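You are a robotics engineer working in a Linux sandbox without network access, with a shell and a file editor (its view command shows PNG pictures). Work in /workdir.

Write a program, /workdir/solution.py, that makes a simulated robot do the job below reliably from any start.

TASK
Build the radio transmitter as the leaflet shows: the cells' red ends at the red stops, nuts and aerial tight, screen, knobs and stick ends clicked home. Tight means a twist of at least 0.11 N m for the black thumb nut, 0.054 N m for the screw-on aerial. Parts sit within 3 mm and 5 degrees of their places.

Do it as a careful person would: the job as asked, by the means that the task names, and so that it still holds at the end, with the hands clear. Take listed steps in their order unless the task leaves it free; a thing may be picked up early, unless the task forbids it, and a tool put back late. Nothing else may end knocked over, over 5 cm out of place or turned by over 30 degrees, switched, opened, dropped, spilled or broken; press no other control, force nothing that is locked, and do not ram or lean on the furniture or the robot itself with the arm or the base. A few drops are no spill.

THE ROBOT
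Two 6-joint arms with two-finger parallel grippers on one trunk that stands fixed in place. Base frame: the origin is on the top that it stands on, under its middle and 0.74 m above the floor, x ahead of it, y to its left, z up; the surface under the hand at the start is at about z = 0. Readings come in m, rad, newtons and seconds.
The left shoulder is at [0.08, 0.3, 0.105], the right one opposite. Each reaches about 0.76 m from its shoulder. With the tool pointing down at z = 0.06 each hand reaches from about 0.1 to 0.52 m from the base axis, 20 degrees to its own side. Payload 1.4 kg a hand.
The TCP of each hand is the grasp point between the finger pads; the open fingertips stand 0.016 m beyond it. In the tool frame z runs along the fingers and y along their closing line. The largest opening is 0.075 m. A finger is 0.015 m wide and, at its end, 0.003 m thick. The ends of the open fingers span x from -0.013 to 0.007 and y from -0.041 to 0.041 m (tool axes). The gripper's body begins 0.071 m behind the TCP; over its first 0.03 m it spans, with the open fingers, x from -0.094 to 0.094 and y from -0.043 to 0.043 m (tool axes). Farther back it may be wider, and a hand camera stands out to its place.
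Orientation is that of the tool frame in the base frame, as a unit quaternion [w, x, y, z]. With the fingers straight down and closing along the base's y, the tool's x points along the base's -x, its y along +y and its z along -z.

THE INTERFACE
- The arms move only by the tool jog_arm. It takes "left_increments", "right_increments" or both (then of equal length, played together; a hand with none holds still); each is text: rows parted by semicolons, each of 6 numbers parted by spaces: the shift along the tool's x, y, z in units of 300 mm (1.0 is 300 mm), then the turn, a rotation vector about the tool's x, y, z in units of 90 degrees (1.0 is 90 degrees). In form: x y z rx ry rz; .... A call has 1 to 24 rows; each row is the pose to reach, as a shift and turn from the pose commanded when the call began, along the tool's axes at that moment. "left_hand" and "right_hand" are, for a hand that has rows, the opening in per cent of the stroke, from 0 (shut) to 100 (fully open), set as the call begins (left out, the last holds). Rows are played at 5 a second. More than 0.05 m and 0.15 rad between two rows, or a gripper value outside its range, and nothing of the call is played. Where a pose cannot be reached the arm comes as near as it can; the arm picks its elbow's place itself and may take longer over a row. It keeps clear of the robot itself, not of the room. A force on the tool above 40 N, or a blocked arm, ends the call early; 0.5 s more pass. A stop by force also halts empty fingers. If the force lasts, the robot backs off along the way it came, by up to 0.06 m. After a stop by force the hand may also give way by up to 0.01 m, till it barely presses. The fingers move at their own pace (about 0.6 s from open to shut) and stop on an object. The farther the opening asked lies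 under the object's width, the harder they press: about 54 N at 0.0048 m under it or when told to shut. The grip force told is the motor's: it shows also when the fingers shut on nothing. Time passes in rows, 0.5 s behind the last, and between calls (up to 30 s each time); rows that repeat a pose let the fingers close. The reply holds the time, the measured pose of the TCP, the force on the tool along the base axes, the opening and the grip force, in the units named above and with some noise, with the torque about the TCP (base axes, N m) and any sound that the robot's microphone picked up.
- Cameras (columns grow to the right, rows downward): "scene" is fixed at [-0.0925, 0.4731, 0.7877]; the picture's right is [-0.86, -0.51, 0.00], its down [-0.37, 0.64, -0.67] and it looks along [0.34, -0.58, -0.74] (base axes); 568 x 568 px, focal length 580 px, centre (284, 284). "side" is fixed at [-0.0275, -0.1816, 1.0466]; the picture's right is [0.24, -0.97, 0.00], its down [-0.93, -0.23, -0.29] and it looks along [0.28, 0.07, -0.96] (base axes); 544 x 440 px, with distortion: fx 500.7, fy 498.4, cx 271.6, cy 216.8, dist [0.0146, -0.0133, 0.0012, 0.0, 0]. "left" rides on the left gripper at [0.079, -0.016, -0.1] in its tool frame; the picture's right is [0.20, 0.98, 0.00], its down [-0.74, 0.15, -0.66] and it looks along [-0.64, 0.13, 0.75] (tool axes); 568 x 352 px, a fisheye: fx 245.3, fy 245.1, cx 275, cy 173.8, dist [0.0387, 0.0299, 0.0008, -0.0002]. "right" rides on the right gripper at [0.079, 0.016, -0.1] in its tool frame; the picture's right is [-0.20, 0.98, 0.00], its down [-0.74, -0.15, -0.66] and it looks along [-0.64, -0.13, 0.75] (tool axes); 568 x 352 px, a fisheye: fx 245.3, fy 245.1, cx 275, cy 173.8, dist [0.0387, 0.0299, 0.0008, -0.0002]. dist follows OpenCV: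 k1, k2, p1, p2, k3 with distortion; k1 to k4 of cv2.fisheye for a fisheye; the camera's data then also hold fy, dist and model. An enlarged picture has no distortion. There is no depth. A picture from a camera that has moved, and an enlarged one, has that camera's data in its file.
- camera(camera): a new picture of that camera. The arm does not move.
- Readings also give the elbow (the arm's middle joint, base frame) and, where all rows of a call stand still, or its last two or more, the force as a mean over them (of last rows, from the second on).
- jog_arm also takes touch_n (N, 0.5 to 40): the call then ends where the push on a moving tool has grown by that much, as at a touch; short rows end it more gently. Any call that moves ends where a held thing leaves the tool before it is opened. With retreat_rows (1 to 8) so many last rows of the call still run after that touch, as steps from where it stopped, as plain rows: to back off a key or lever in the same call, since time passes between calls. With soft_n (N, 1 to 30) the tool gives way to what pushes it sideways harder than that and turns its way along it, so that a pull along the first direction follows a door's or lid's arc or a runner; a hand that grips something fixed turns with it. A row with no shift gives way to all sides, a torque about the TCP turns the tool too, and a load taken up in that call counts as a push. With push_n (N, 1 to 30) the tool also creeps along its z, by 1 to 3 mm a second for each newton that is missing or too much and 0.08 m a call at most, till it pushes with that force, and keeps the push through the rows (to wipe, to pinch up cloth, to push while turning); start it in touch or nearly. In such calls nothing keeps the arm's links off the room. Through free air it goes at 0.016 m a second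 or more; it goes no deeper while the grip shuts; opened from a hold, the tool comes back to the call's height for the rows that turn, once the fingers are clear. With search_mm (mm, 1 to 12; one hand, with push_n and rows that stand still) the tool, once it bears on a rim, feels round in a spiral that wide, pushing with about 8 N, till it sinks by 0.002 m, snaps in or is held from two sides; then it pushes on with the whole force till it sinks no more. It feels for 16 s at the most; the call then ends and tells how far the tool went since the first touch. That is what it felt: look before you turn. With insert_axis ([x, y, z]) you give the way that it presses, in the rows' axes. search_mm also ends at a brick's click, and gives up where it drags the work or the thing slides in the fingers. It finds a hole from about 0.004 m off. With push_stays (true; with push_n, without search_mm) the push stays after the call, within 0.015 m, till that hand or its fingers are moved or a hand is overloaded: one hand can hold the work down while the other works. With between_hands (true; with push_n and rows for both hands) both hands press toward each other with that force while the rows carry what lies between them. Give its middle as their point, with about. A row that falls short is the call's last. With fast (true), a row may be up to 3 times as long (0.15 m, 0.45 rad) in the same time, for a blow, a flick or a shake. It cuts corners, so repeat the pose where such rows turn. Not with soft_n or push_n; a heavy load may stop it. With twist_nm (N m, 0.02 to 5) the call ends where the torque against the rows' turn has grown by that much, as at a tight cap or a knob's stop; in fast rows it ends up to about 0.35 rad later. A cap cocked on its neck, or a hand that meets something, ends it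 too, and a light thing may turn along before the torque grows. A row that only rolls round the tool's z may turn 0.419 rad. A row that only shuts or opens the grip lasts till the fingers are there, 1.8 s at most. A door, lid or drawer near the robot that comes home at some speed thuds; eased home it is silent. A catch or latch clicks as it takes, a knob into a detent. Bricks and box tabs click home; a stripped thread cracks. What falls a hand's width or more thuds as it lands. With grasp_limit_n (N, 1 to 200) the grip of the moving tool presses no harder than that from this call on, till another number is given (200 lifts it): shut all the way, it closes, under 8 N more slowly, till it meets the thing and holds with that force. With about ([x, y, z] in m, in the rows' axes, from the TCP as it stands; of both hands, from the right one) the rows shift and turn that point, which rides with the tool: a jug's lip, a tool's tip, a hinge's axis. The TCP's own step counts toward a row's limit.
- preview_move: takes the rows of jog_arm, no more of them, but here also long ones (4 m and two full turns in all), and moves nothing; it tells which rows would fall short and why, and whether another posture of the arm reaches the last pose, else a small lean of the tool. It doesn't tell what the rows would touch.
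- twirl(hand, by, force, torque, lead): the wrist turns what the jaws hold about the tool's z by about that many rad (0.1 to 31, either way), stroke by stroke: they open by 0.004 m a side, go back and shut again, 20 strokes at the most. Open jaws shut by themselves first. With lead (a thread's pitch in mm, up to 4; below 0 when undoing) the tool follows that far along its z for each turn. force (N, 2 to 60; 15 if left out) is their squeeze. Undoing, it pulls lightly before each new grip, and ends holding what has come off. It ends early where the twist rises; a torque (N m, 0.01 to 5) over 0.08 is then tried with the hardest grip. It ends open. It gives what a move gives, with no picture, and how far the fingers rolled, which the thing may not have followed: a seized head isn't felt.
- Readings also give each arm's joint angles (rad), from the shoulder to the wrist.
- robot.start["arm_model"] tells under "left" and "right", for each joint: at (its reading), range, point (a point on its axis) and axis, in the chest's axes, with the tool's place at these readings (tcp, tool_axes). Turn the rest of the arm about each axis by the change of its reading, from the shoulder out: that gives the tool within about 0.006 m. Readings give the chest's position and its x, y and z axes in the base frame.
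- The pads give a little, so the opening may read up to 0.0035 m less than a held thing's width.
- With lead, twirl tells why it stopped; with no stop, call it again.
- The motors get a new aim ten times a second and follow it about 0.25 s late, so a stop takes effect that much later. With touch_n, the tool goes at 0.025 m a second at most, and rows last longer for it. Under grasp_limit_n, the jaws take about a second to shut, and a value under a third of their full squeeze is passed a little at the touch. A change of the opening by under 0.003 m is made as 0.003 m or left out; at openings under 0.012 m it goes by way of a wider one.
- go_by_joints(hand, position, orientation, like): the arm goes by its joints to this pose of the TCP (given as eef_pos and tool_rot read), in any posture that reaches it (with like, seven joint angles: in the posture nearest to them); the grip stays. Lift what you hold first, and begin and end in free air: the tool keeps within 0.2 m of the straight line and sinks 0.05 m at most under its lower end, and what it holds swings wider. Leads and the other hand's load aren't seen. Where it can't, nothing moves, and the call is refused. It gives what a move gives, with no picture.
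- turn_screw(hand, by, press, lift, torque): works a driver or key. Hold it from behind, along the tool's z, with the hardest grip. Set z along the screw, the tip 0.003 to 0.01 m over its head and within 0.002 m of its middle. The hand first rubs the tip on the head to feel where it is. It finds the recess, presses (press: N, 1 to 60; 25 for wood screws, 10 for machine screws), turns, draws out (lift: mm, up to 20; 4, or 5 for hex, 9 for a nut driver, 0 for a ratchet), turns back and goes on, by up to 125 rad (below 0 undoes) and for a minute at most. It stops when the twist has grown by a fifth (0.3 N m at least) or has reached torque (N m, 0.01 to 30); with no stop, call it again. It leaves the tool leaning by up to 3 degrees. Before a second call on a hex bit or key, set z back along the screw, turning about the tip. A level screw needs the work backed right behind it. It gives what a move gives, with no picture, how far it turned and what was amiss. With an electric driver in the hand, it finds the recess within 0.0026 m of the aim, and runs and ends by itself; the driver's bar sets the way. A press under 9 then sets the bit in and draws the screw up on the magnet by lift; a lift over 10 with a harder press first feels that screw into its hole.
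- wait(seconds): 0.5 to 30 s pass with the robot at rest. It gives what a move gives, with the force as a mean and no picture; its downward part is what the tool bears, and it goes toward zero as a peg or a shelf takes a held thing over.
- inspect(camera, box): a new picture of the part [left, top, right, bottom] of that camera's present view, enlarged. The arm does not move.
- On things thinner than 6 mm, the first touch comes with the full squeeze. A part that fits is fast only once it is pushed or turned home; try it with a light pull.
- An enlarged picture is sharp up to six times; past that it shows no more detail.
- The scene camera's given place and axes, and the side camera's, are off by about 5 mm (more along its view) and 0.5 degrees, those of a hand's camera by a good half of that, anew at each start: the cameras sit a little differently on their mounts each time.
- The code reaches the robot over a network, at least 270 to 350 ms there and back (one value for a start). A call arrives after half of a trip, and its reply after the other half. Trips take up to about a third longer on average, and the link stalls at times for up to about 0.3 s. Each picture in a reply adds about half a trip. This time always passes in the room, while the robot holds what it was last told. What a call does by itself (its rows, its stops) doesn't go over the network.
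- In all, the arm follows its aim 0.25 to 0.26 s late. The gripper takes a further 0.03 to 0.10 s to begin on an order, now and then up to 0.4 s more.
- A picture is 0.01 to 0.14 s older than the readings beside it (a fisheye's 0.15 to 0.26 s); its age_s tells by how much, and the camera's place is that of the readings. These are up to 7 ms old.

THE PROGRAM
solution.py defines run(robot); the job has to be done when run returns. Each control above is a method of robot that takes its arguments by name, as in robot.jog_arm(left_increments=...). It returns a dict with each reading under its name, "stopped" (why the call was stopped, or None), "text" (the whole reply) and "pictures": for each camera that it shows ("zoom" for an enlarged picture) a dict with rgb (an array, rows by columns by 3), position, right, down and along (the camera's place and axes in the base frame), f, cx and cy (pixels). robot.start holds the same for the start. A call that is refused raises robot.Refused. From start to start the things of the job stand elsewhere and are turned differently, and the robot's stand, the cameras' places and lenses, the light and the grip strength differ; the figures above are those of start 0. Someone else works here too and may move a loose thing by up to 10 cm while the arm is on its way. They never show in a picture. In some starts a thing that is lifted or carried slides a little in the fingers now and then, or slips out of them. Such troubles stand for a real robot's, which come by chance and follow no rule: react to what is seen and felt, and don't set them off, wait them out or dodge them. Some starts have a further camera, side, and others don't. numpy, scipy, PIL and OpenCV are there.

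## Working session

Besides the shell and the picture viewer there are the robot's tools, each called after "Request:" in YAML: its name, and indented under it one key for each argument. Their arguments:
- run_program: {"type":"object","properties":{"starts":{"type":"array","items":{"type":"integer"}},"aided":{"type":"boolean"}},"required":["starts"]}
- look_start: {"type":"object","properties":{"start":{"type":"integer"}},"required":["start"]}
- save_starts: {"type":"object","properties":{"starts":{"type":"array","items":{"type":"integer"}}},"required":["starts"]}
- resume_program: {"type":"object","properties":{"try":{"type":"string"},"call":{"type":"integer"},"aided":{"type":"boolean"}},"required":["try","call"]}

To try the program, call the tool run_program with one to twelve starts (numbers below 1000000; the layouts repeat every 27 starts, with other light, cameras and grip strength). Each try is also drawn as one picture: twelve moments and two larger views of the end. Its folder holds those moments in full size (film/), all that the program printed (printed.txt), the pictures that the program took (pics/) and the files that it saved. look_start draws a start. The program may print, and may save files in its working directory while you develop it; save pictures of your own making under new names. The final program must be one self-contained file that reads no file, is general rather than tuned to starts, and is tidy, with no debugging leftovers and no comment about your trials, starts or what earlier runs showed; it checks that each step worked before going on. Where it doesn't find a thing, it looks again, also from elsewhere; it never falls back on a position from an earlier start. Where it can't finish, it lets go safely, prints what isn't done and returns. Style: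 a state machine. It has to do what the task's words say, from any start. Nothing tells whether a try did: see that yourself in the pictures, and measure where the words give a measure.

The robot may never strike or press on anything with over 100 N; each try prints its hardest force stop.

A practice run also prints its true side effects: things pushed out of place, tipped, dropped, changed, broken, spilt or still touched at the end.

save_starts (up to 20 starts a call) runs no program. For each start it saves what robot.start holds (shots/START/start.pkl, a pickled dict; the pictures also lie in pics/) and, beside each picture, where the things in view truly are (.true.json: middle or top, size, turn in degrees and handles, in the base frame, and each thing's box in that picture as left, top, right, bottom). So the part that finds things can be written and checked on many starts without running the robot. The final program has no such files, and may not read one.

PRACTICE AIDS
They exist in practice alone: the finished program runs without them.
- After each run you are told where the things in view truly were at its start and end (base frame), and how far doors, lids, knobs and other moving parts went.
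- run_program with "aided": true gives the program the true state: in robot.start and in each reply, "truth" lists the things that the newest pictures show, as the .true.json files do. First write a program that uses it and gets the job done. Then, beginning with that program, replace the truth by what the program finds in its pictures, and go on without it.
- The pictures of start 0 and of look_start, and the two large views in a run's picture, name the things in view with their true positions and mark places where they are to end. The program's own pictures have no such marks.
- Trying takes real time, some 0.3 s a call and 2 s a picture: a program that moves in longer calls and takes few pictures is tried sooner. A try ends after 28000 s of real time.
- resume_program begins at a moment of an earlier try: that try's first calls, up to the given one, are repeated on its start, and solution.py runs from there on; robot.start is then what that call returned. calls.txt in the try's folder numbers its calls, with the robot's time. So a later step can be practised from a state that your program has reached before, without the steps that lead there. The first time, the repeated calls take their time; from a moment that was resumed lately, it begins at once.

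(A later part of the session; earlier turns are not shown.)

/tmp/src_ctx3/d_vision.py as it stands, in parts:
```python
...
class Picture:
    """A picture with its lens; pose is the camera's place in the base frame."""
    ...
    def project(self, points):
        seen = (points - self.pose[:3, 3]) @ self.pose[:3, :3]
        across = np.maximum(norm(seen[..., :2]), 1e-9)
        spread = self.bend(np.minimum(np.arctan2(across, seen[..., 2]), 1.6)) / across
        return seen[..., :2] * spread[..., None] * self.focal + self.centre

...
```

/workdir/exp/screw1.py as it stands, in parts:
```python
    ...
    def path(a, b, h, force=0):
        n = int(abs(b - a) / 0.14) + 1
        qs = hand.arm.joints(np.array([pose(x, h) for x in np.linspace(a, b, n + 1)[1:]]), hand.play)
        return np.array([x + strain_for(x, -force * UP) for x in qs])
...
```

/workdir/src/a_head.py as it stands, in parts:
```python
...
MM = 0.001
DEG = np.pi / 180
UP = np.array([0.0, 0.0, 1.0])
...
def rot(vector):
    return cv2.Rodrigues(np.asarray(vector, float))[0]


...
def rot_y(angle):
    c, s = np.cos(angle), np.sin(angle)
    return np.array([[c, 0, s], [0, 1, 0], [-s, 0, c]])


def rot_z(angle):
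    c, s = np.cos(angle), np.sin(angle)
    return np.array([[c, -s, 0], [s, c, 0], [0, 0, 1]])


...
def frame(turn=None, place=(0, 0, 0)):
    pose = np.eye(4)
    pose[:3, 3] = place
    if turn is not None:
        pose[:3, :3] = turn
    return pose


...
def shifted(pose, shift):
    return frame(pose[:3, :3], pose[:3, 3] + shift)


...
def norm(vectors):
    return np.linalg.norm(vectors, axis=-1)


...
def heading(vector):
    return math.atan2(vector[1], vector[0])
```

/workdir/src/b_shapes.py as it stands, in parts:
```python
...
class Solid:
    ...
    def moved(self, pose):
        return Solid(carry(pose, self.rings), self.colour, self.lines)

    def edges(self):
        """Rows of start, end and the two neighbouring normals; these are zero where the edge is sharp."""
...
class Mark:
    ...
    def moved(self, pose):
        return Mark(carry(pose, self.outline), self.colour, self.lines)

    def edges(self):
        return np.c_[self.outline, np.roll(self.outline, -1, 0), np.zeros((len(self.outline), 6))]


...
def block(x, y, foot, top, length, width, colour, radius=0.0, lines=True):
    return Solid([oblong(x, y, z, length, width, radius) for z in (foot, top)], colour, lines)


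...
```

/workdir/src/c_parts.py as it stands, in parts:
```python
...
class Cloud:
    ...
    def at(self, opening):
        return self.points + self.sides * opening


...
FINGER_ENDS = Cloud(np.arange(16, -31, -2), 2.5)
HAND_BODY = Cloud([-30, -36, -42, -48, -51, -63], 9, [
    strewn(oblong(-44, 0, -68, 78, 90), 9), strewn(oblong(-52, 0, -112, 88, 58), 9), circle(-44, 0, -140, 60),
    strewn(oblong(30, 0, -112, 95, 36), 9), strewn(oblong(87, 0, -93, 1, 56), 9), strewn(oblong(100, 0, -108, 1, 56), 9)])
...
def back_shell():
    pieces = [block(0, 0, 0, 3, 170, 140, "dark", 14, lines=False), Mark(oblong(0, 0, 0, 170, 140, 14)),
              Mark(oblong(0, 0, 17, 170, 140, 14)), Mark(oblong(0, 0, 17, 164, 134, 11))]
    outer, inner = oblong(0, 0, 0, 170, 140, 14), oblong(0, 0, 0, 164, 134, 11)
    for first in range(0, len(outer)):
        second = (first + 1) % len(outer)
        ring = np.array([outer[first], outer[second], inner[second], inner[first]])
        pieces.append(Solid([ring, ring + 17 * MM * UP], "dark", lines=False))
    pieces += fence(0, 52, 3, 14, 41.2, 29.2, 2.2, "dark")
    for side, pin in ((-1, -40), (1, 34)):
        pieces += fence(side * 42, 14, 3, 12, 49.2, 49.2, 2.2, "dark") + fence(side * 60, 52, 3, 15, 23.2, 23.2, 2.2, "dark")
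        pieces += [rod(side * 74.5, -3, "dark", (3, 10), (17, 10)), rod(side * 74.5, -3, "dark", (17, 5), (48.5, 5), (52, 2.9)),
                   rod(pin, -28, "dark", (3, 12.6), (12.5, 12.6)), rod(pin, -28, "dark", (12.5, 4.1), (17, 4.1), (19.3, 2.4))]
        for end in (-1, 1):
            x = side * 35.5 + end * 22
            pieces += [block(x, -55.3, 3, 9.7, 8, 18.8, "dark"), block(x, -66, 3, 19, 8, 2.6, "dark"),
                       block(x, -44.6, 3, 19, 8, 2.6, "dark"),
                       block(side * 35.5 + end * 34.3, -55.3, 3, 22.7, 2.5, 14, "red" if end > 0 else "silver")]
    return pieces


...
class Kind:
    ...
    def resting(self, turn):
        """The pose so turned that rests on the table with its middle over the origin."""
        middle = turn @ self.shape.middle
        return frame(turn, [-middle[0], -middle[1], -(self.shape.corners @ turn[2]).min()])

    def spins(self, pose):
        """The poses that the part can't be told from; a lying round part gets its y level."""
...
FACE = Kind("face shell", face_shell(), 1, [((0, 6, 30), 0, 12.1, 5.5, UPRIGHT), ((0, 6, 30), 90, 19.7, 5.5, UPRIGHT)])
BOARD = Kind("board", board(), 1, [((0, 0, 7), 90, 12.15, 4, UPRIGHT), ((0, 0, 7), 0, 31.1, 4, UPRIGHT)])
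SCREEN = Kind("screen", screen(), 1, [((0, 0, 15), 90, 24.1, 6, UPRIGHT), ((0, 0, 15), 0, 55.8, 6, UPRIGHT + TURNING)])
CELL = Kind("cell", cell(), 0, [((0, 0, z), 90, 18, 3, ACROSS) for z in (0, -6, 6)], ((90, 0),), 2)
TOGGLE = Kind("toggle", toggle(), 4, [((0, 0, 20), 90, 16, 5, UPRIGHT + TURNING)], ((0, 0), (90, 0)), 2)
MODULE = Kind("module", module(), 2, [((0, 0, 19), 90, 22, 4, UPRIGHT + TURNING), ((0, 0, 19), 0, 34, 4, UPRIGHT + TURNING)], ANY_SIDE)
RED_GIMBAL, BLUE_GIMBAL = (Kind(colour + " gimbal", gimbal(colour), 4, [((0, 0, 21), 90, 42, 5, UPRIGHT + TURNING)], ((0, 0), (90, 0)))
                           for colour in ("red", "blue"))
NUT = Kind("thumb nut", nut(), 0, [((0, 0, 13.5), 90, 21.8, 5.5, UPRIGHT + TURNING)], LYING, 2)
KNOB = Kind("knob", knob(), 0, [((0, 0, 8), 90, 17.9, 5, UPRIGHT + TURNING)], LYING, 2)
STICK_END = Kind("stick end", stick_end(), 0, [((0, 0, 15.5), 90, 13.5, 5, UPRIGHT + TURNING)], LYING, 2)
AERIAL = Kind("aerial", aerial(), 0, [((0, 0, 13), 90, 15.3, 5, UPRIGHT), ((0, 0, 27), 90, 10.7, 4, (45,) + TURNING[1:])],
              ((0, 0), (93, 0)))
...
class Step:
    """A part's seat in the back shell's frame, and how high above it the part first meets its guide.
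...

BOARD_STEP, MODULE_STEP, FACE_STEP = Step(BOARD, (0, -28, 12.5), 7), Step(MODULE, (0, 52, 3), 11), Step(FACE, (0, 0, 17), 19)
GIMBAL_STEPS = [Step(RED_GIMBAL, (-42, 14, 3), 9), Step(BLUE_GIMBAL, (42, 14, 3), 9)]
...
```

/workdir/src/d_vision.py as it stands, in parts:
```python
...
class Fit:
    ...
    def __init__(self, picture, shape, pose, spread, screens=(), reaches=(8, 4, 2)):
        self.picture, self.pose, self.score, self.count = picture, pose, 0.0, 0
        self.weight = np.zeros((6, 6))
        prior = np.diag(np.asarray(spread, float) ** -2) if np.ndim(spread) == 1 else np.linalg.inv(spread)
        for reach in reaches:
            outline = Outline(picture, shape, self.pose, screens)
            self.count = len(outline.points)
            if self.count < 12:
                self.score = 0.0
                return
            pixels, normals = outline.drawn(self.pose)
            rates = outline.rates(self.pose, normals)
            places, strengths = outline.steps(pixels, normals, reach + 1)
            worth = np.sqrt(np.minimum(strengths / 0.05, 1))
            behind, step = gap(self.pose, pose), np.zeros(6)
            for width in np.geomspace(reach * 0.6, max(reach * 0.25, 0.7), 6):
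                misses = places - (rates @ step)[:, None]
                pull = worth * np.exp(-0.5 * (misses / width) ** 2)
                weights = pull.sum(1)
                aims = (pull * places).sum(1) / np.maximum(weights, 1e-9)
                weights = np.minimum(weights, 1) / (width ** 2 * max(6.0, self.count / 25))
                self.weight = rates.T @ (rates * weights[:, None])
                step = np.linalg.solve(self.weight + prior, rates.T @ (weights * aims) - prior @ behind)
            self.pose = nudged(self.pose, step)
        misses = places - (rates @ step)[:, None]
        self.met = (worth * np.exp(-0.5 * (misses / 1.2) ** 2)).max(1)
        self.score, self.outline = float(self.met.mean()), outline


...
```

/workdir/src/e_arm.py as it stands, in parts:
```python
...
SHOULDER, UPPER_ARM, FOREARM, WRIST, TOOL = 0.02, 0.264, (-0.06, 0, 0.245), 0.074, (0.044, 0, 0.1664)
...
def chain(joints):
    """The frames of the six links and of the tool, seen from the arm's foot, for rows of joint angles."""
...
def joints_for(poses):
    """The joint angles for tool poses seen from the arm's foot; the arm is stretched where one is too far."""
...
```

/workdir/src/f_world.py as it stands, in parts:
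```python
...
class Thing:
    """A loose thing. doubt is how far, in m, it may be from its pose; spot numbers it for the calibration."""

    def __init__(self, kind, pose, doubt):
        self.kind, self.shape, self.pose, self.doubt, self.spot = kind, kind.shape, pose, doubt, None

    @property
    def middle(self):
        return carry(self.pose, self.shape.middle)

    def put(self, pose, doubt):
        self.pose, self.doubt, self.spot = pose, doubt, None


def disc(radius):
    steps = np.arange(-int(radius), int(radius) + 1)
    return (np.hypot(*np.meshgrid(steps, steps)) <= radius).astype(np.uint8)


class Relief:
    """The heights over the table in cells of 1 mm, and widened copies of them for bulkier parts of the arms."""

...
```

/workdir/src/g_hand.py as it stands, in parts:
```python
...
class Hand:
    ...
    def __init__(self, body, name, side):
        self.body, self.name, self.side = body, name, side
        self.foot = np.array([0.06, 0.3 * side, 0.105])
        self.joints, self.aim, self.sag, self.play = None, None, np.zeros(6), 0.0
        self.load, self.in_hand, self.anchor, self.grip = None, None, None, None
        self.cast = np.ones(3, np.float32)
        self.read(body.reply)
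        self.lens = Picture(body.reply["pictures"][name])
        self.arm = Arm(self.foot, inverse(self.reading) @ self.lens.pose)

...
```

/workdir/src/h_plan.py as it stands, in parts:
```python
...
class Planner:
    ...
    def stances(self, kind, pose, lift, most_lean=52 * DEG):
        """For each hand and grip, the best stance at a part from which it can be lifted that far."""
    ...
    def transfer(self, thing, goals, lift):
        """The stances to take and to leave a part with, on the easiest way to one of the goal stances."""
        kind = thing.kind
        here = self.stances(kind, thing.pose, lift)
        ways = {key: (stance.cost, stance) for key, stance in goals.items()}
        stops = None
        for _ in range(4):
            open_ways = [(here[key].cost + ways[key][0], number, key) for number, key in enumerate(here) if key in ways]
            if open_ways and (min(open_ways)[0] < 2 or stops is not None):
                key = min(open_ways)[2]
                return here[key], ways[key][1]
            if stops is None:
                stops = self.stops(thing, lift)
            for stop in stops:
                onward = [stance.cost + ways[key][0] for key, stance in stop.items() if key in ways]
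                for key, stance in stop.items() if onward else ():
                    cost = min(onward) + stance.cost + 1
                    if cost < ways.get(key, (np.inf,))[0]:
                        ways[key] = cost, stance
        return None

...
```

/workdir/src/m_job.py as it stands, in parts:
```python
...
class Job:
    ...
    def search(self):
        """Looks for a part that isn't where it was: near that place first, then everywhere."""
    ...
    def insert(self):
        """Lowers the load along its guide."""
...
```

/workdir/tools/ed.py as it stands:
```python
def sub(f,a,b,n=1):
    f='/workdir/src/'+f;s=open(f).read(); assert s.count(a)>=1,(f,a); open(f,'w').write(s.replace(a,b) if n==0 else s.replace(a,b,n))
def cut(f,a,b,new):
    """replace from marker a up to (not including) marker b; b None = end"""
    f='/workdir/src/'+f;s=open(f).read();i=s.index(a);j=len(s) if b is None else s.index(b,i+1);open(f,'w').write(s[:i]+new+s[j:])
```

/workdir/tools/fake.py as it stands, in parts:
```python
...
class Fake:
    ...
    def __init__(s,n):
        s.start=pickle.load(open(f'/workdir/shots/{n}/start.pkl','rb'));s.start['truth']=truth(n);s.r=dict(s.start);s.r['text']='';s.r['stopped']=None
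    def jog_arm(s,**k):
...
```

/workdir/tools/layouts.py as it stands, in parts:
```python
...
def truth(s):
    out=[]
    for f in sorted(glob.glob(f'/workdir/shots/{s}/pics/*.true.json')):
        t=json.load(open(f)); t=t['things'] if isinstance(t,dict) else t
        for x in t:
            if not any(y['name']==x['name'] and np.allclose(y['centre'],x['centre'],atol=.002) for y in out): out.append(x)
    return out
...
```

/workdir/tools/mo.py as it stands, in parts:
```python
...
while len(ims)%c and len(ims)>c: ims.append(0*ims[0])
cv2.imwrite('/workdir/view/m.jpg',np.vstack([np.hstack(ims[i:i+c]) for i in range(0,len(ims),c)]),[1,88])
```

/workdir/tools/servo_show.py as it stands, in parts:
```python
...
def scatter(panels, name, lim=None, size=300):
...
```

```bash
cd /workdir && export OMP_NUM_THREADS=1 OPENBLAS_NUM_THREADS=1 && cat src/[a-y]_*.py > /tmp/core.py && cat > tools/selffit.py <<'E'
import pickle,re,sys,numpy as np
sys.path.insert(0,'/tmp')
from core import *
from scipy.optimize import minimize
out=pickle.load(open('runs/013_start14/probe.pkl','rb'))
out=[o for o in out if 'in reach' in o[2] or 'meet' in o[2] and 'another' not in o[2]]
G=np.array([o[0] for o in out]);Q=np.array([o[1] for o in out]);ok=np.array(['in reach' in o[2] for o in out])
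foot=np.array([.06,.3,.105]);fr=chain(Q)
P=np.vstack([HAND_BODY.at(.075),FINGER_ENDS.at(.075)[::4]])
W=P@fr[6,:,:3,:3].transpose(0,2,1)+fr[6,:,None,:3,3]
sh,up=fr[1,:,None,:3,3],fr[1,:,None,:3,2]
al=np.clip(((W-sh)*up).sum(2,keepdims=True),0,UPPER_ARM);d_up=norm(W-sh-al*up).min(1)
zz=np.clip(W[...,2],-.105,0);d_base=np.hypot(norm(W[...,:2]),W[...,2]-zz).min(1)
d_plate=norm(np.maximum(np.abs(W-[0,0,-.095])-[.037,.101,.01],0)).min(1)
d_post=(norm((W+foot)[...,:2])).min(1)
import matplotlib;matplotlib.use('Agg');import matplotlib.pyplot as plt
f,a=plt.subplots(1,3,figsize=(15,5))
for ax,(x,y,n) in zip(a,((d_base,d_up,'base/up'),(d_base,d_plate,'base/plate'),(d_base,Q[:,2],'base/elbow'))):
    ax.scatter(x[ok]*1e3,y[ok]*(1e3 if y.max()<1 else 1),c='g',s=10);ax.scatter(x[~ok]*1e3,y[~ok]*(1e3 if y.max()<1 else 1),c='r',s=10);ax.set_title(n);ax.grid()
plt.tight_layout();plt.savefig('view/m.jpg',dpi=80)
E
python tools/selffit.py
```

```text
Traceback (most recent call last):
  File "/workdir/tools/selffit.py", line 16, in <module>
    import matplotlib;matplotlib.use('Agg');import matplotlib.pyplot as plt
    ^^^^^^^^^^^^^^^^^
ModuleNotFoundError: No module named 'matplotlib'
```

View /workdir/view/m.jpg

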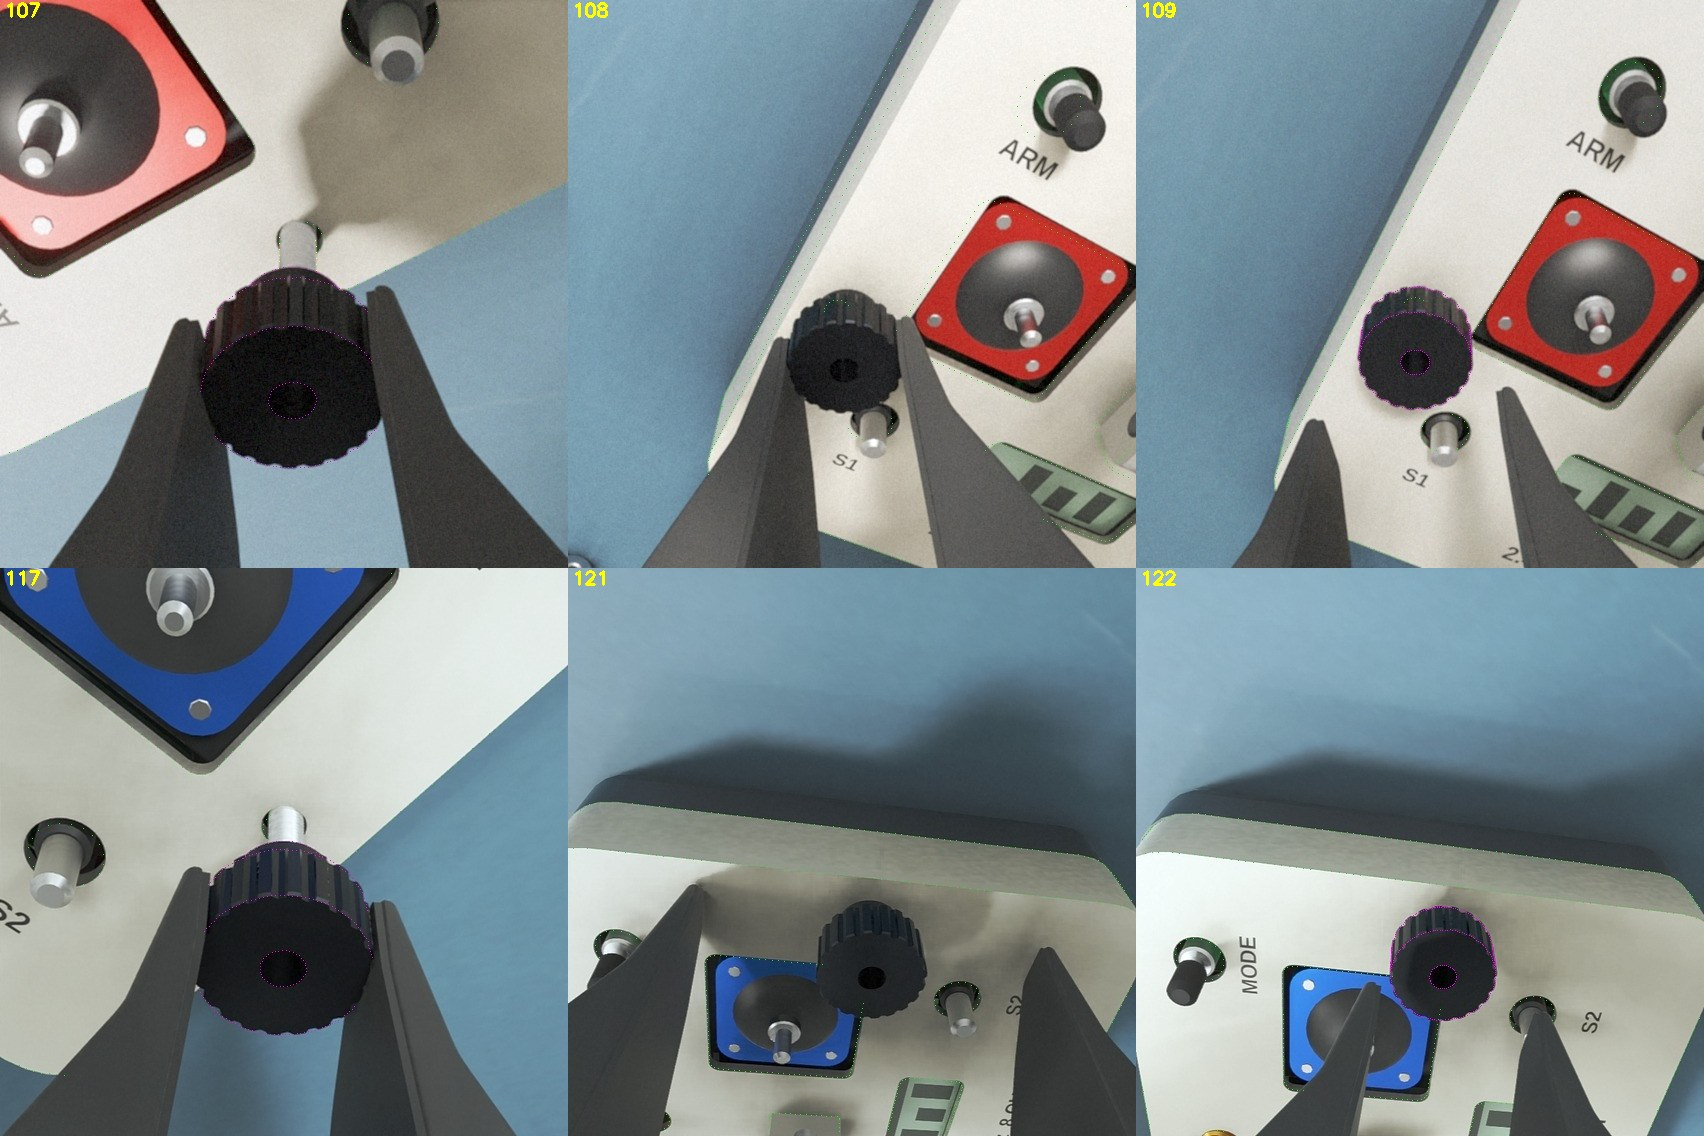

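```bash
cd /workdir && export OMP_NUM_THREADS=1 OPENBLAS_NUM_THREADS=1 && sed -i '/^import matplotlib/,$d' tools/selffit.py && cat >> tools/selffit.py <<'E'
def table(x,edges,name):
    print(name,*['%g:%d/%d'%(e,ok[(x>=e)&(x<f)].sum(),((x>=e)&(x<f)).sum()) for e,f in zip(edges,edges[1:])])
table(d_base*1e3,list(range(0,130,8)),'base');table(d_up*1e3,list(range(0,150,8)),'up');table(d_plate*1e3,list(range(0,100,8)),'plate');table(Q[:,2],np.arange(2,3.1,.1).round(1),'elbow');table(d_post*1e3,list(range(0,200,20)),'post')
m=(d_base>.056)&~ok
print(np.c_[d_base*1e3,d_up*1e3,d_plate*1e3,d_post*1e3,Q,G[:,2,3],[float(re.search(r'short by ([\d.]+)',o[2]+'short by 0').group(1)) for o in out]][m][:45].round(2))
E
python tools/selffit.py
```

```text
base 0:0/23 8:0/30 16:0/28 24:1/22 32:0/28 40:3/30 48:2/38 56:8/33 64:17/39 72:17/24 80:17/22 88:15/20 96:18/20 104:17/26 112:17/17 120:12/12
up 0:0/42 8:0/32 16:3/47 24:1/44 32:6/38 40:8/37 48:19/35 56:22/33 64:27/32 72:24/30 80:19/21 88:18/24 96:15/15 104:8/8 112:10/10 120:2/3 128:0/0 136:0/0
plate 0:6/132 8:3/23 16:9/43 24:18/63 32:20/40 40:29/33 48:22/25 56:16/27 64:16/20 72:10/11 80:14/15 88:10/10
elbow 2:16/16 2.1:19/22 2.2:22/31 2.3:36/52 2.4:32/64 2.5:32/104 2.6:10/80 2.7:4/52 2.8:2/16 2.9:0/5
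post 0:0/1 20:1/2 40:3/9 60:4/7 80:10/20 100:8/24 120:8/30 140:9/34 160:13/36
[[ 5.7330e+01  2.7700e+01  2.4480e+01  3.5584e+02  9.8000e-01  1.2000e-01
   2.3100e+00  1.3800e+00  1.1000e-01 -1.4000e-01  6.0000e-02  2.0000e-02]
 [ 6.1890e+01  3.5060e+01  3.9100e+00  3.6072e+02  9.5000e-01  2.4000e-01
   2.3500e+00  1.1900e+00  1.8000e-01 -2.4000e-01  2.0000e-02  0.0000e+00]
 [ 5.8590e+01  4.4490e+01  1.8270e+01  1.7677e+02 -1.0000e+00 -5.8000e-01
   2.6500e+00  1.0700e+00 -0.0000e+00  1.4500e+00  2.0000e-02  2.0000e-02]
 [ 6.4670e+01  3.0610e+01  4.4800e+00  3.6866e+02  1.4400e+00  1.9000e-01
   2.3100e+00  1.2900e+00  1.1000e-01 -1.4000e-01  4.0000e-02  6.0000e-02]
 [ 6.1320e+01  4.1850e+01  2.4920e+01  3.6472e+02  1.4400e+00 -6.0000e-01
   2.5000e+00  1.2400e+00 -0.0000e+00 -1.4200e+00  6.0000e-02  3.0000e-02]
 [ 6.5320e+01  2.4000e+01  4.4800e+00  1.0181e+02 -1.4500e+00  1.5000e-01
   2.3600e+00  1.2900e+00  1.0000e-02 -1.0000e-02  4.0000e-02  8.0000e-02]
 [ 8.4490e+01  6.6300e+01  1.6050e+01  1.2166e+02 -1.3300e+00 -1.4000e-01
   2.4200e+00  1.1300e+00 -2.3000e-01  6.9000e-01  4.0000e-02  0.0000e+00]
 [ 6.4800e+01  4.5600e+01  2.4000e+01  3.1832e+02  1.2900e+00 -5.1000e-01
   2.4600e+00  1.1900e+00 -0.0000e+00 -6.7000e-01  6.0000e-02  3.0000e-02]
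 [ 1.0497e+02  7.7420e+01  3.2400e+00  4.3210e+01 -2.0600e+00  3.3000e-01
   2.2200e+00  1.1900e+00 -3.0000e-01  4.1000e-01  2.0000e-02  1.0000e-01]
 [ 5.7350e+01  2.9620e+01  2.4000e+01  8.9040e+01 -1.7500e+00 -4.2000e-01
   2.4100e+00  1.1500e+00 -0.0000e+00  3.4000e-01  6.0000e-02  9.0000e-02]
 [ 6.1570e+01  4.7550e+01  0.0000e+00  1.3584e+02 -1.3400e+00 -4.7000e-01
   2.6000e+00  1.0100e+00 -0.0000e+00  7.0000e-01  2.0000e-02  5.0000e-02]
 [ 7.1550e+01  5.1650e+01  2.9600e+00  1.2698e+02 -1.4400e+00 -5.4000e-01
   2.5300e+00  1.1600e+00 -3.5000e-01 -1.6000e+00  4.0000e-02  4.0000e-02]
 [ 6.5620e+01  4.7800e+01  2.9600e+00  8.9980e+01 -1.4900e+00 -6.7000e-01
   2.5900e+00  1.0300e+00  2.9000e-01  9.8000e-01  4.0000e-02  9.0000e-02]
 [ 1.0605e+02  9.1290e+01  1.7330e+01  4.1171e+02  1.6000e+00 -2.6000e-01
   2.5200e+00  1.0200e+00  6.5000e-01  1.8000e+00  2.0000e-02  1.0000e-02]
 [ 7.7440e+01  6.3280e+01  7.5000e+00  1.3194e+02 -1.5000e+00 -4.0000e-02
   2.5300e+00  1.1000e+00 -5.1000e-01  7.9000e-01  4.0000e-02  2.0000e-02]
 [ 5.8140e+01  2.4490e+01  2.6090e+01  1.6482e+02 -9.3000e-01 -4.0000e-01
   2.4000e+00  1.1400e+00 -0.0000e+00  6.0000e-02  6.0000e-02  5.0000e-02]
 [ 6.1680e+01  4.2220e+01  2.9600e+00  1.2283e+02 -1.5100e+00 -5.5000e-01
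   2.5400e+00  1.2300e+00 -3.4000e-01 -1.7900e+00  4.0000e-02  7.0000e-02]
 [ 5.6910e+01  3.7180e+01  2.4450e+01  1.4121e+02 -1.3000e+00 -2.8000e-01
   2.4400e+00  1.2600e+00 -2.1000e-01  6.1000e-01  6.0000e-02  2.0000e-02]
 [ 6.1120e+01  4.1600e+01  3.5120e+01  2.4618e+02  2.2000e-01 -2.5000e-01
   2.4200e+00  1.2700e+00  1.9000e-01 -5.5000e-01  6.0000e-02  1.0000e-02]
 [ 1.0677e+02  9.2890e+01  1.5920e+01  4.1229e+02  1.7800e+00 -3.0000e-02
   2.5000e+00  1.0000e+00  5.8000e-01 -1.0100e+00  4.0000e-02  1.0000e-02]
 [ 6.9970e+01  5.6490e+01  2.4480e+01  1.5940e+02 -7.4000e-01  1.1000e-01
   2.3000e+00  1.3400e+00  2.8000e-01 -3.8000e-01  6.0000e-02  2.0000e-02]
 [ 5.7770e+01  3.9480e+01  4.1490e+01  3.5090e+02  8.5000e-01 -6.7000e-01
   2.5900e+00  1.0700e+00  3.2000e-01  1.1100e+00  4.0000e-02  2.0000e-02]
 [ 5.8400e+01  4.0310e+01  3.7900e+00  1.0424e+02 -1.6900e+00 -2.6000e-01
   2.5100e+00  1.1500e+00 -2.3000e-01  7.0000e-01  4.0000e-02  5.0000e-02]
 [ 8.0120e+01  7.9010e+01  2.4200e+01  7.6010e+01 -2.4400e+00 -4.3000e-01
   2.6800e+00  9.1000e-01 -6.6000e-01  1.5300e+00  6.0000e-02  1.6000e-01]
 [ 6.4110e+01  4.8700e+01  3.5690e+01  1.7850e+02 -4.7000e-01 -5.5000e-01
   2.6200e+00  1.0900e+00 -3.5000e-01 -1.6200e+00  2.0000e-02  1.0000e-02]
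 [ 1.0422e+02  5.0640e+01  2.7870e+01  8.7420e+01 -1.3700e+00 -1.0000e-02
   2.2200e+00  1.2700e+00 -9.0000e-02  2.6000e-01  6.0000e-02  2.0000e-02]
 [ 9.5480e+01  8.4430e+01  5.2000e-01  8.4940e+01 -1.6400e+00  1.9000e-01
   2.4000e+00  1.0800e+00 -4.3000e-01  6.3000e-01  2.0000e-02  2.0000e-02]
 [ 9.0760e+01  7.5190e+01  7.3900e+00  9.8720e+01 -1.3100e+00 -3.6000e-01
   2.5400e+00  9.6000e-01 -0.0000e+00 -1.1900e+00  2.0000e-02  5.0000e-02]
 [ 6.2510e+01  5.2030e+01  5.9410e+01  3.6472e+02  1.1400e+00 -7.6000e-01
   2.6200e+00  7.8000e-01  4.6000e-01  6.8000e-01  6.0000e-02  7.0000e-02]
 [ 8.1610e+01  6.4740e+01  8.6600e+00  1.0201e+02 -2.3000e+00 -3.3000e-01
   2.5500e+00  1.0700e+00 -3.2000e-01  1.1400e+00  4.0000e-02  1.7000e-01]
 [ 6.3600e+01  5.5340e+01  1.6800e+01  1.7836e+02 -1.1400e+00 -3.4000e-01
   2.6500e+00  1.0100e+00 -3.1000e-01  1.0500e+00  2.0000e-02  2.0000e-02]
 [ 7.9720e+01  7.4970e+01  1.1540e+01  3.2236e+02  5.5000e-01 -6.3000e-01
   2.7100e+00  8.5000e-01 -6.3000e-01 -1.2200e+00  2.0000e-02  1.0000e-02]
 [ 9.0270e+01  8.9330e+01  4.1600e+00  3.9495e+02  1.7300e+00 -2.3000e-01
   2.6500e+00  8.9000e-01  6.4000e-01 -1.2900e+00  4.0000e-02  3.0000e-02]
 [ 9.2320e+01  7.3140e+01  0.0000e+00  3.9705e+02  1.6800e+00  2.7000e-01
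   2.3000e+00  1.1600e+00  3.2000e-01 -4.4000e-01  2.0000e-02  4.0000e-02]
 [ 6.9600e+01  5.4410e+01  0.0000e+00  1.1245e+02 -1.9700e+00 -5.2000e-01
   2.6300e+00  1.0300e+00 -0.0000e+00  1.5100e+00  2.0000e-02  1.6000e-01]
 [ 5.7790e+01  4.3750e+01  3.3360e+01  3.2779e+02  6.9000e-01 -5.8000e-01
   2.6500e+00  1.0700e+00 -0.0000e+00 -1.6200e+00  2.0000e-02  1.0000e-02]
 [ 6.2030e+01  4.7490e+01  0.0000e+00  1.1410e+02 -1.0900e+00 -5.6000e-01
   2.6400e+00  1.0500e+00 -0.0000e+00 -1.4500e+00  2.0000e-02  7.0000e-02]
 [ 1.0410e+02  5.5720e+01  8.3700e+00  5.1940e+01 -1.5400e+00  3.1000e-01
   2.1500e+00  1.3400e+00  5.0000e-02 -7.0000e-02  4.0000e-02  1.0000e-01]
 [ 5.8130e+01  3.0490e+01  4.3000e+01  3.4474e+02  1.1200e+00 -2.8000e-01
   2.4100e+00  1.0200e+00 -0.0000e+00  2.2000e-01  4.0000e-02  6.0000e-02]
 [ 6.4680e+01  2.9170e+01  3.2000e+00  7.0890e+01 -1.7500e+00 -0.0000e+00
   2.3900e+00  1.1000e+00 -2.0000e-02  5.0000e-02  2.0000e-02  1.3000e-01]
 [ 7.6040e+01  6.1180e+01  0.0000e+00  1.0241e+02 -1.4500e+00 -4.1000e-01
   2.5700e+00  9.8000e-01 -0.0000e+00  1.1200e+00  2.0000e-02  4.0000e-02]
 [ 6.8270e+01  4.1570e+01  4.4800e+00  1.3914e+02 -1.0000e+00  2.0000e-01
   2.3000e+00  1.2800e+00  2.0000e-01 -2.6000e-01  4.0000e-02  2.0000e-02]
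 [ 6.7530e+01  5.9430e+01  0.0000e+00  3.5301e+02  1.3200e+00  6.0000e-02
   2.5400e+00  1.0400e+00  4.5000e-01 -6.6000e-01  2.0000e-02  1.0000e-02]
 [ 6.1280e+01  4.5050e+01  6.6030e+01  2.8555e+02 -2.5000e-01 -4.1000e-01
   2.5700e+00  6.3000e-01  2.0000e-02  4.0000e-02  2.0000e-02  1.0000e-02]
 [ 7.1450e+01  6.0350e+01  3.9410e+01  3.6320e+02  1.3000e+00 -7.8000e-01
   2.6800e+00  9.6000e-01  6.1000e-01  1.1100e+00  4.0000e-02  1.0000e-01]]
```

```bash
cd /workdir && export OMP_NUM_THREADS=1 OPENBLAS_NUM_THREADS=1 && sed -i '/^def table/,$d' tools/selffit.py && cat >> tools/selffit.py <<'E'
np.set_printoptions(precision=1,suppress=True,linewidth=200)
groups=dict(fing=FINGER_ENDS.at(.075)[::4],cam=P[P[:,0]>.015],body=HAND_BODY.at(.075)[HAND_BODY.points[:,0]<=.015])
def feats(Q,foot=foot):
    fr=chain(Q);F={}
    sh,up=fr[1,:,None,:3,3],fr[1,:,None,:3,2]
    for g,p in groups.items():
        W=p@fr[6,:,:3,:3].transpose(0,2,1)+fr[6,:,None,:3,3]
        al=np.clip(((W-sh)*up).sum(2,keepdims=True),0,UPPER_ARM);F[g+'_up']=norm(W-sh-al*up).min(1)
        F[g+'_base']=np.hypot(norm(W[...,:2]),W[...,2]-np.clip(W[...,2],-.105,-.02)).min(1)
        F[g+'_plate']=norm(np.maximum(np.abs(W-[0,0,-.095])-[.037,.101,.01],0)).min(1)
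        V=W+foot;F[g+'_post']=norm(np.c_[np.maximum(norm(V[...,:2]).ravel()-.054,0),np.maximum(V[...,2].ravel()-.065,0)]).reshape(len(Q),-1).min(1)
        F[g+'_pole']=norm(V[...,:2]).min(1)
    return F
F=feats(Q);X=np.array(list(F.values())).T*1e3
th=np.array([X[ok,i].min()*.9 for i in range(X.shape[1])])
def err(th): p=(X>th).all(1);return (p&~ok).sum()+(~p&ok).sum()*.7
for it in range(6):
    for i in range(len(th)):
        c=np.arange(0,120,1.);e=np.array([err(np.r_[th[:i],v,th[i+1:]]) for v in c]);th[i]=np.median(c[e==e.min()])
p=(X>th).all(1);print(dict(zip(F,th.tolist())),'false ok',(p&~ok).sum(),'false no',(~p&ok).sum(),len(ok));print('min ok',np.array([X[ok,i].min() for i in range(X.shape[1])]))
print((X-th)[p&~ok].min(1));print((X-th)[~p&ok].min(1))
q=np.array([[-1.22,-.48,2.41,1.18,.04,.56]]);T=chain(q)[6];T[0,2,3]-=.025;print({k:round(v[0]*1e3) for k,v in feats(joints_for(T)).items()})
E
python tools/selffit.py
```

```text
{'fing_up': 29.0, 'fing_base': 70.5, 'fing_plate': 10.5, 'fing_post': 3.0, 'fing_pole': 30.0, 'cam_up': 36.5, 'cam_base': 63.0, 'cam_plate': 13.5, 'cam_post': 60.5, 'cam_pole': 90.5, 'body_up': 50.0, 'body_base': 28.0, 'body_plate': 24.0, 'body_post': 0.0, 'body_pole': 29.5} false ok 4 false no 22 451
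min ok [58.6 60.2  0.   6.7 60.7 16.6 42.1 20.  69.3 87.7 48.6 41.2  0.7  0.6 34.2]
[ 5.6 14.1 10.2  7. ]
[-23.3 -10.1 -19.6  -1.2 -19.9  -9.2 -10.3 -15.6  -2.8  -1.4  -3.1 -14.9  -2.   -1.8  -3.6  -7.9 -20.9  -4.4  -4.5  -1.3 -10.5 -10.5]
{'fing_up': 76, 'fing_base': 89, 'fing_plate': 6, 'fing_post': 122, 'fing_pole': 176, 'cam_up': 47, 'cam_base': 69, 'cam_plate': 112, 'cam_post': 209, 'cam_pole': 243, 'body_up': 63, 'body_base': 84, 'body_plate': 52, 'body_post': 80, 'body_pole': 127}
```

```bash
cd /workdir && export OMP_NUM_THREADS=1 OPENBLAS_NUM_THREADS=1
PYTHONPATH=tools python - <<'E'
from ed import *
sub('c_parts.py','''"red" if end > 0 else "silver")]
    return pieces
''','''"red" if end > 0 else "silver")]
    return [piece.moved(frame(None, MM * UP)) for piece in pieces] + [block(0, 0, 0, 1, 150, 120, "dark", lines=False)]
''')
cut('c_parts.py','BOARD_STEP, MODULE_STEP',None,'''BOARD_STEP, MODULE_STEP, FACE_STEP = Step(BOARD, (0, -28, 13.9), 6.5), Step(MODULE, (0, 52, 4.3), 11), Step(FACE, (0, 0, 18.2), 19)
GIMBAL_STEPS = [Step(RED_GIMBAL, (-42, 14, 4.3), 9), Step(BLUE_GIMBAL, (42, 14, 4.3), 9)]
STEPS = [BOARD_STEP, Step(SCREEN, (0, -28, 15.9), 8, BOARD_STEP, push=25),
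         *(Step(CELL, (x, -55.3, 19.8), 13, short=4, turn=rot_y(90 * DEG)) for x in (-35.5, 35.5)),
         *(Step(TOGGLE, (x, 52, 4.3), 12) for x in (-60, 60)), MODULE_STEP, *GIMBAL_STEPS, FACE_STEP,
         *(Step(NUT, (x, -3, 41), 12, twist=0.16) for x in (-74.5, 74.5)),
         *(Step(KNOB, (x, -28, 41.7), 10, BOARD_STEP, push=25) for x in (-54, 54)),
         *(Step(STICK_END, (x, 14, 44), 10, gimbal, push=25) for x, gimbal in zip((-42, 42), GIMBAL_STEPS)),
         Step(AERIAL, (0, 52, 41), 7.5, MODULE_STEP, twist=0.085)]
''')
sub('f_world.py','''    def put(self''','''    @property
    def rested(self):
        """Its pose as the table or the tray gives it, free of the small errors of a sighting."""
        rest = max(self.kind.stances, key=lambda rest: rest[2, 2] * self.pose[2, 2] - abs(rest[2, 2] - self.pose[2, 2]))
        if abs(rest[2, 2]) < 0.7 and self.kind.turns:
            tilt = np.cross(self.pose[:3, np.abs(self.pose[2, :3]).argmax()] * np.sign(self.pose[2, np.abs(self.pose[2, :3]).argmax()]), UP)
            pose = frame(rot(tilt) @ self.pose[:3, :3])
        else:
            axis = 0 if abs(rest[2, 2]) > 0.7 else 2
            pose = frame(rot_z(heading(self.pose[:3, axis]) - heading(rest[:3, axis])) @ rest[:3, :3])
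        pose = self.kind.resting(pose[:3, :3])
        raised = self.kind is CELL and self.middle[2] > 11 * MM
        return self.pose if raised else shifted(pose, self.middle * [1, 1, 0])

    def put(self''')
sub('h_plan.py','here = self.stances(kind, thing.pose, lift)','here = self.stances(kind, thing.rested, lift)')
E
python - <<'E'
import sys;sys.path.insert(0,'/workdir/tools')
from layouts import truth
import numpy as np
for n in range(27):
    o=[]
    for t in truth(n):
        c=np.array(t['centre'][:2]);r=sorted([np.linalg.norm(c-[.06,.3]),np.linalg.norm(c-[.06,-.3])])
        if 'back' in t['name']: s='shell (%.2f,%.2f) %d'%(*c,t['yaw'])
        elif r[0]<.135 or r[0]>.47:
            b=np.array([.06,.3*np.sign(c[1])]);a=np.degrees(np.arctan2(*(c-b)[::-1]))
            o.append('%s(%.2f,%.2f) r%.3f a%d'%(t['name'].split()[-1] if 'shell' not in t['name'] else 'face',*c,r[0],(t['yaw']-a+90)%180-90))
    print(n,s,*o)
E
```

```text
0 shell (0.17,0.08) -153 unit(0.17,-0.35) r0.123 a10 cell(0.15,-0.28) r0.094 a-85
1 shell (0.29,0.05) -90 unit(0.44,-0.02) r0.470 a-58 end(0.12,-0.23) r0.089 a51
2 shell (0.24,-0.08) 14 module(0.60,-0.30) r0.543 a-28 gimbal(0.13,0.19) r0.132 a-59
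3 shell (0.19,0.08) -106 gimbal(0.18,0.25) r0.127 a72
4 shell (0.17,0.12) 156 unit(0.48,-0.04) r0.497 a79
5 shell (0.29,0.15) -90 knob(0.46,0.00) r0.497 a-85 end(0.11,-0.23) r0.083 a61
6 shell (0.29,-0.05) -90 cell(0.18,-0.31) r0.116 a-12
7 shell (0.26,0.05) 5 board(0.16,0.33) r0.104 a54 module(0.55,-0.22) r0.492 a12 unit(0.47,0.06) r0.474 a38 end(0.14,-0.22) r0.112 a80
8 shell (0.23,0.15) 44
9 shell (0.38,0.09) -16 board(0.54,0.45) r0.497 a-64
10 shell (0.29,0.05) -90 module(0.54,-0.14) r0.507 a-3 knob(0.47,-0.04) r0.485 a-66
11 shell (0.29,-0.05) -90 knob(0.44,-0.02) r0.473 a-10
12 shell (0.18,0.08) -6 knob(0.47,-0.04) r0.480 a50
13 shell (0.20,-0.16) -160
14 shell (0.17,0.13) -14 nut(0.48,-0.06) r0.486 a88
15 shell (0.19,0.13) 24 knob(0.46,0.05) r0.476 a89
16 shell (0.29,0.10) -90 module(0.48,-0.01) r0.513 a0 end(0.14,-0.19) r0.134 a-20 end(0.14,-0.29) r0.076 a15
17 shell (0.34,-0.24) -164 cell(0.14,-0.30) r0.084 a81 cell(0.19,-0.32) r0.132 a84 end(0.21,-0.75) r0.477 a-63
18 shell (0.18,-0.03) 132 cell(0.12,-0.19) r0.126 a34 gimbal(0.14,0.21) r0.120 a71 knob(0.48,-0.07) r0.477 a-67
19 shell (0.34,0.18) -175 knob(0.46,0.00) r0.497 a0 end(0.15,-0.29) r0.091 a-11
20 shell (0.37,-0.13) -24 unit(0.56,-0.42) r0.515 a19 cell(0.16,-0.27) r0.102 a-77
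21 shell (0.29,0.15) -90 module(0.57,-0.12) r0.543 a4 unit(0.15,-0.26) r0.102 a-34
22 shell (0.31,0.16) 20 unit(0.53,-0.15) r0.495 a4 end(0.02,-0.19) r0.113 a-78
23 shell (0.29,-0.15) -90 cell(0.14,-0.31) r0.082 a86 unit(0.44,-0.57) r0.472 a-64 cell(0.19,-0.32) r0.130 a87
24 shell (0.23,0.13) 164 face(0.43,0.59) r0.473 a-48 gimbal(0.18,0.30) r0.122 a-48 nut(0.47,-0.06) r0.477 a77
25 shell (0.26,-0.14) 107 cell(0.18,-0.32) r0.127 a-78
26 shell (0.21,0.13) 93 knob(0.48,-0.07) r0.479 a-34 end(0.15,-0.26) r0.104 a33
```

```bash
cd /workdir && export OMP_NUM_THREADS=1 OPENBLAS_NUM_THREADS=1 && PYTHONPATH=tools python - <<'E'
from ed import *
cut('f_world.py','        rest = max(self.kind.stances','    def put(self','''        if self.kind is CELL and self.middle[2] > 11 * MM:
            return self.pose
        pose, rest = max(itertools.product(self.kind.spins(self.pose), self.kind.stances),
                         key=lambda pair: pair[0][2, :3] @ pair[1][2, :3])
        tilt = np.cross(pose[:3, :3] @ rest[2, :3], UP)
        return shifted(self.kind.resting(rot(tilt) @ pose[:3, :3]), self.middle * [1, 1, 0])

''')
E
python - <<'E'
import cv2,glob,json,numpy as np,sys,pickle
sys.path.insert(0,'/tmp')
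from core import *
ims=[]
for n in (5,16,17,22,23,19):
    s=pickle.load(open(f'/workdir/shots/{n}/start.pkl','rb'))
    cam='side' if 'side' in s['pictures'] else 'scene'
    p=Picture(s['pictures'][cam]);c=p.project(np.array([.1,-.26,0.03]))
    u,v=np.clip(c.astype(int),70,p.size-70);im=cv2.resize(p.rgb[v-70:v+70,u-70:u+70],(490,490),interpolation=cv2.INTER_CUBIC)
    cv2.putText(im,f'{n} {cam}',(5,20),0,.7,(255,255,0),2);ims.append(im)
cv2.imwrite('/workdir/view/m.jpg',np.vstack([np.hstack(ims[:3]),np.hstack(ims[3:])])[...,::-1])
E
```

```text
(no output)
```

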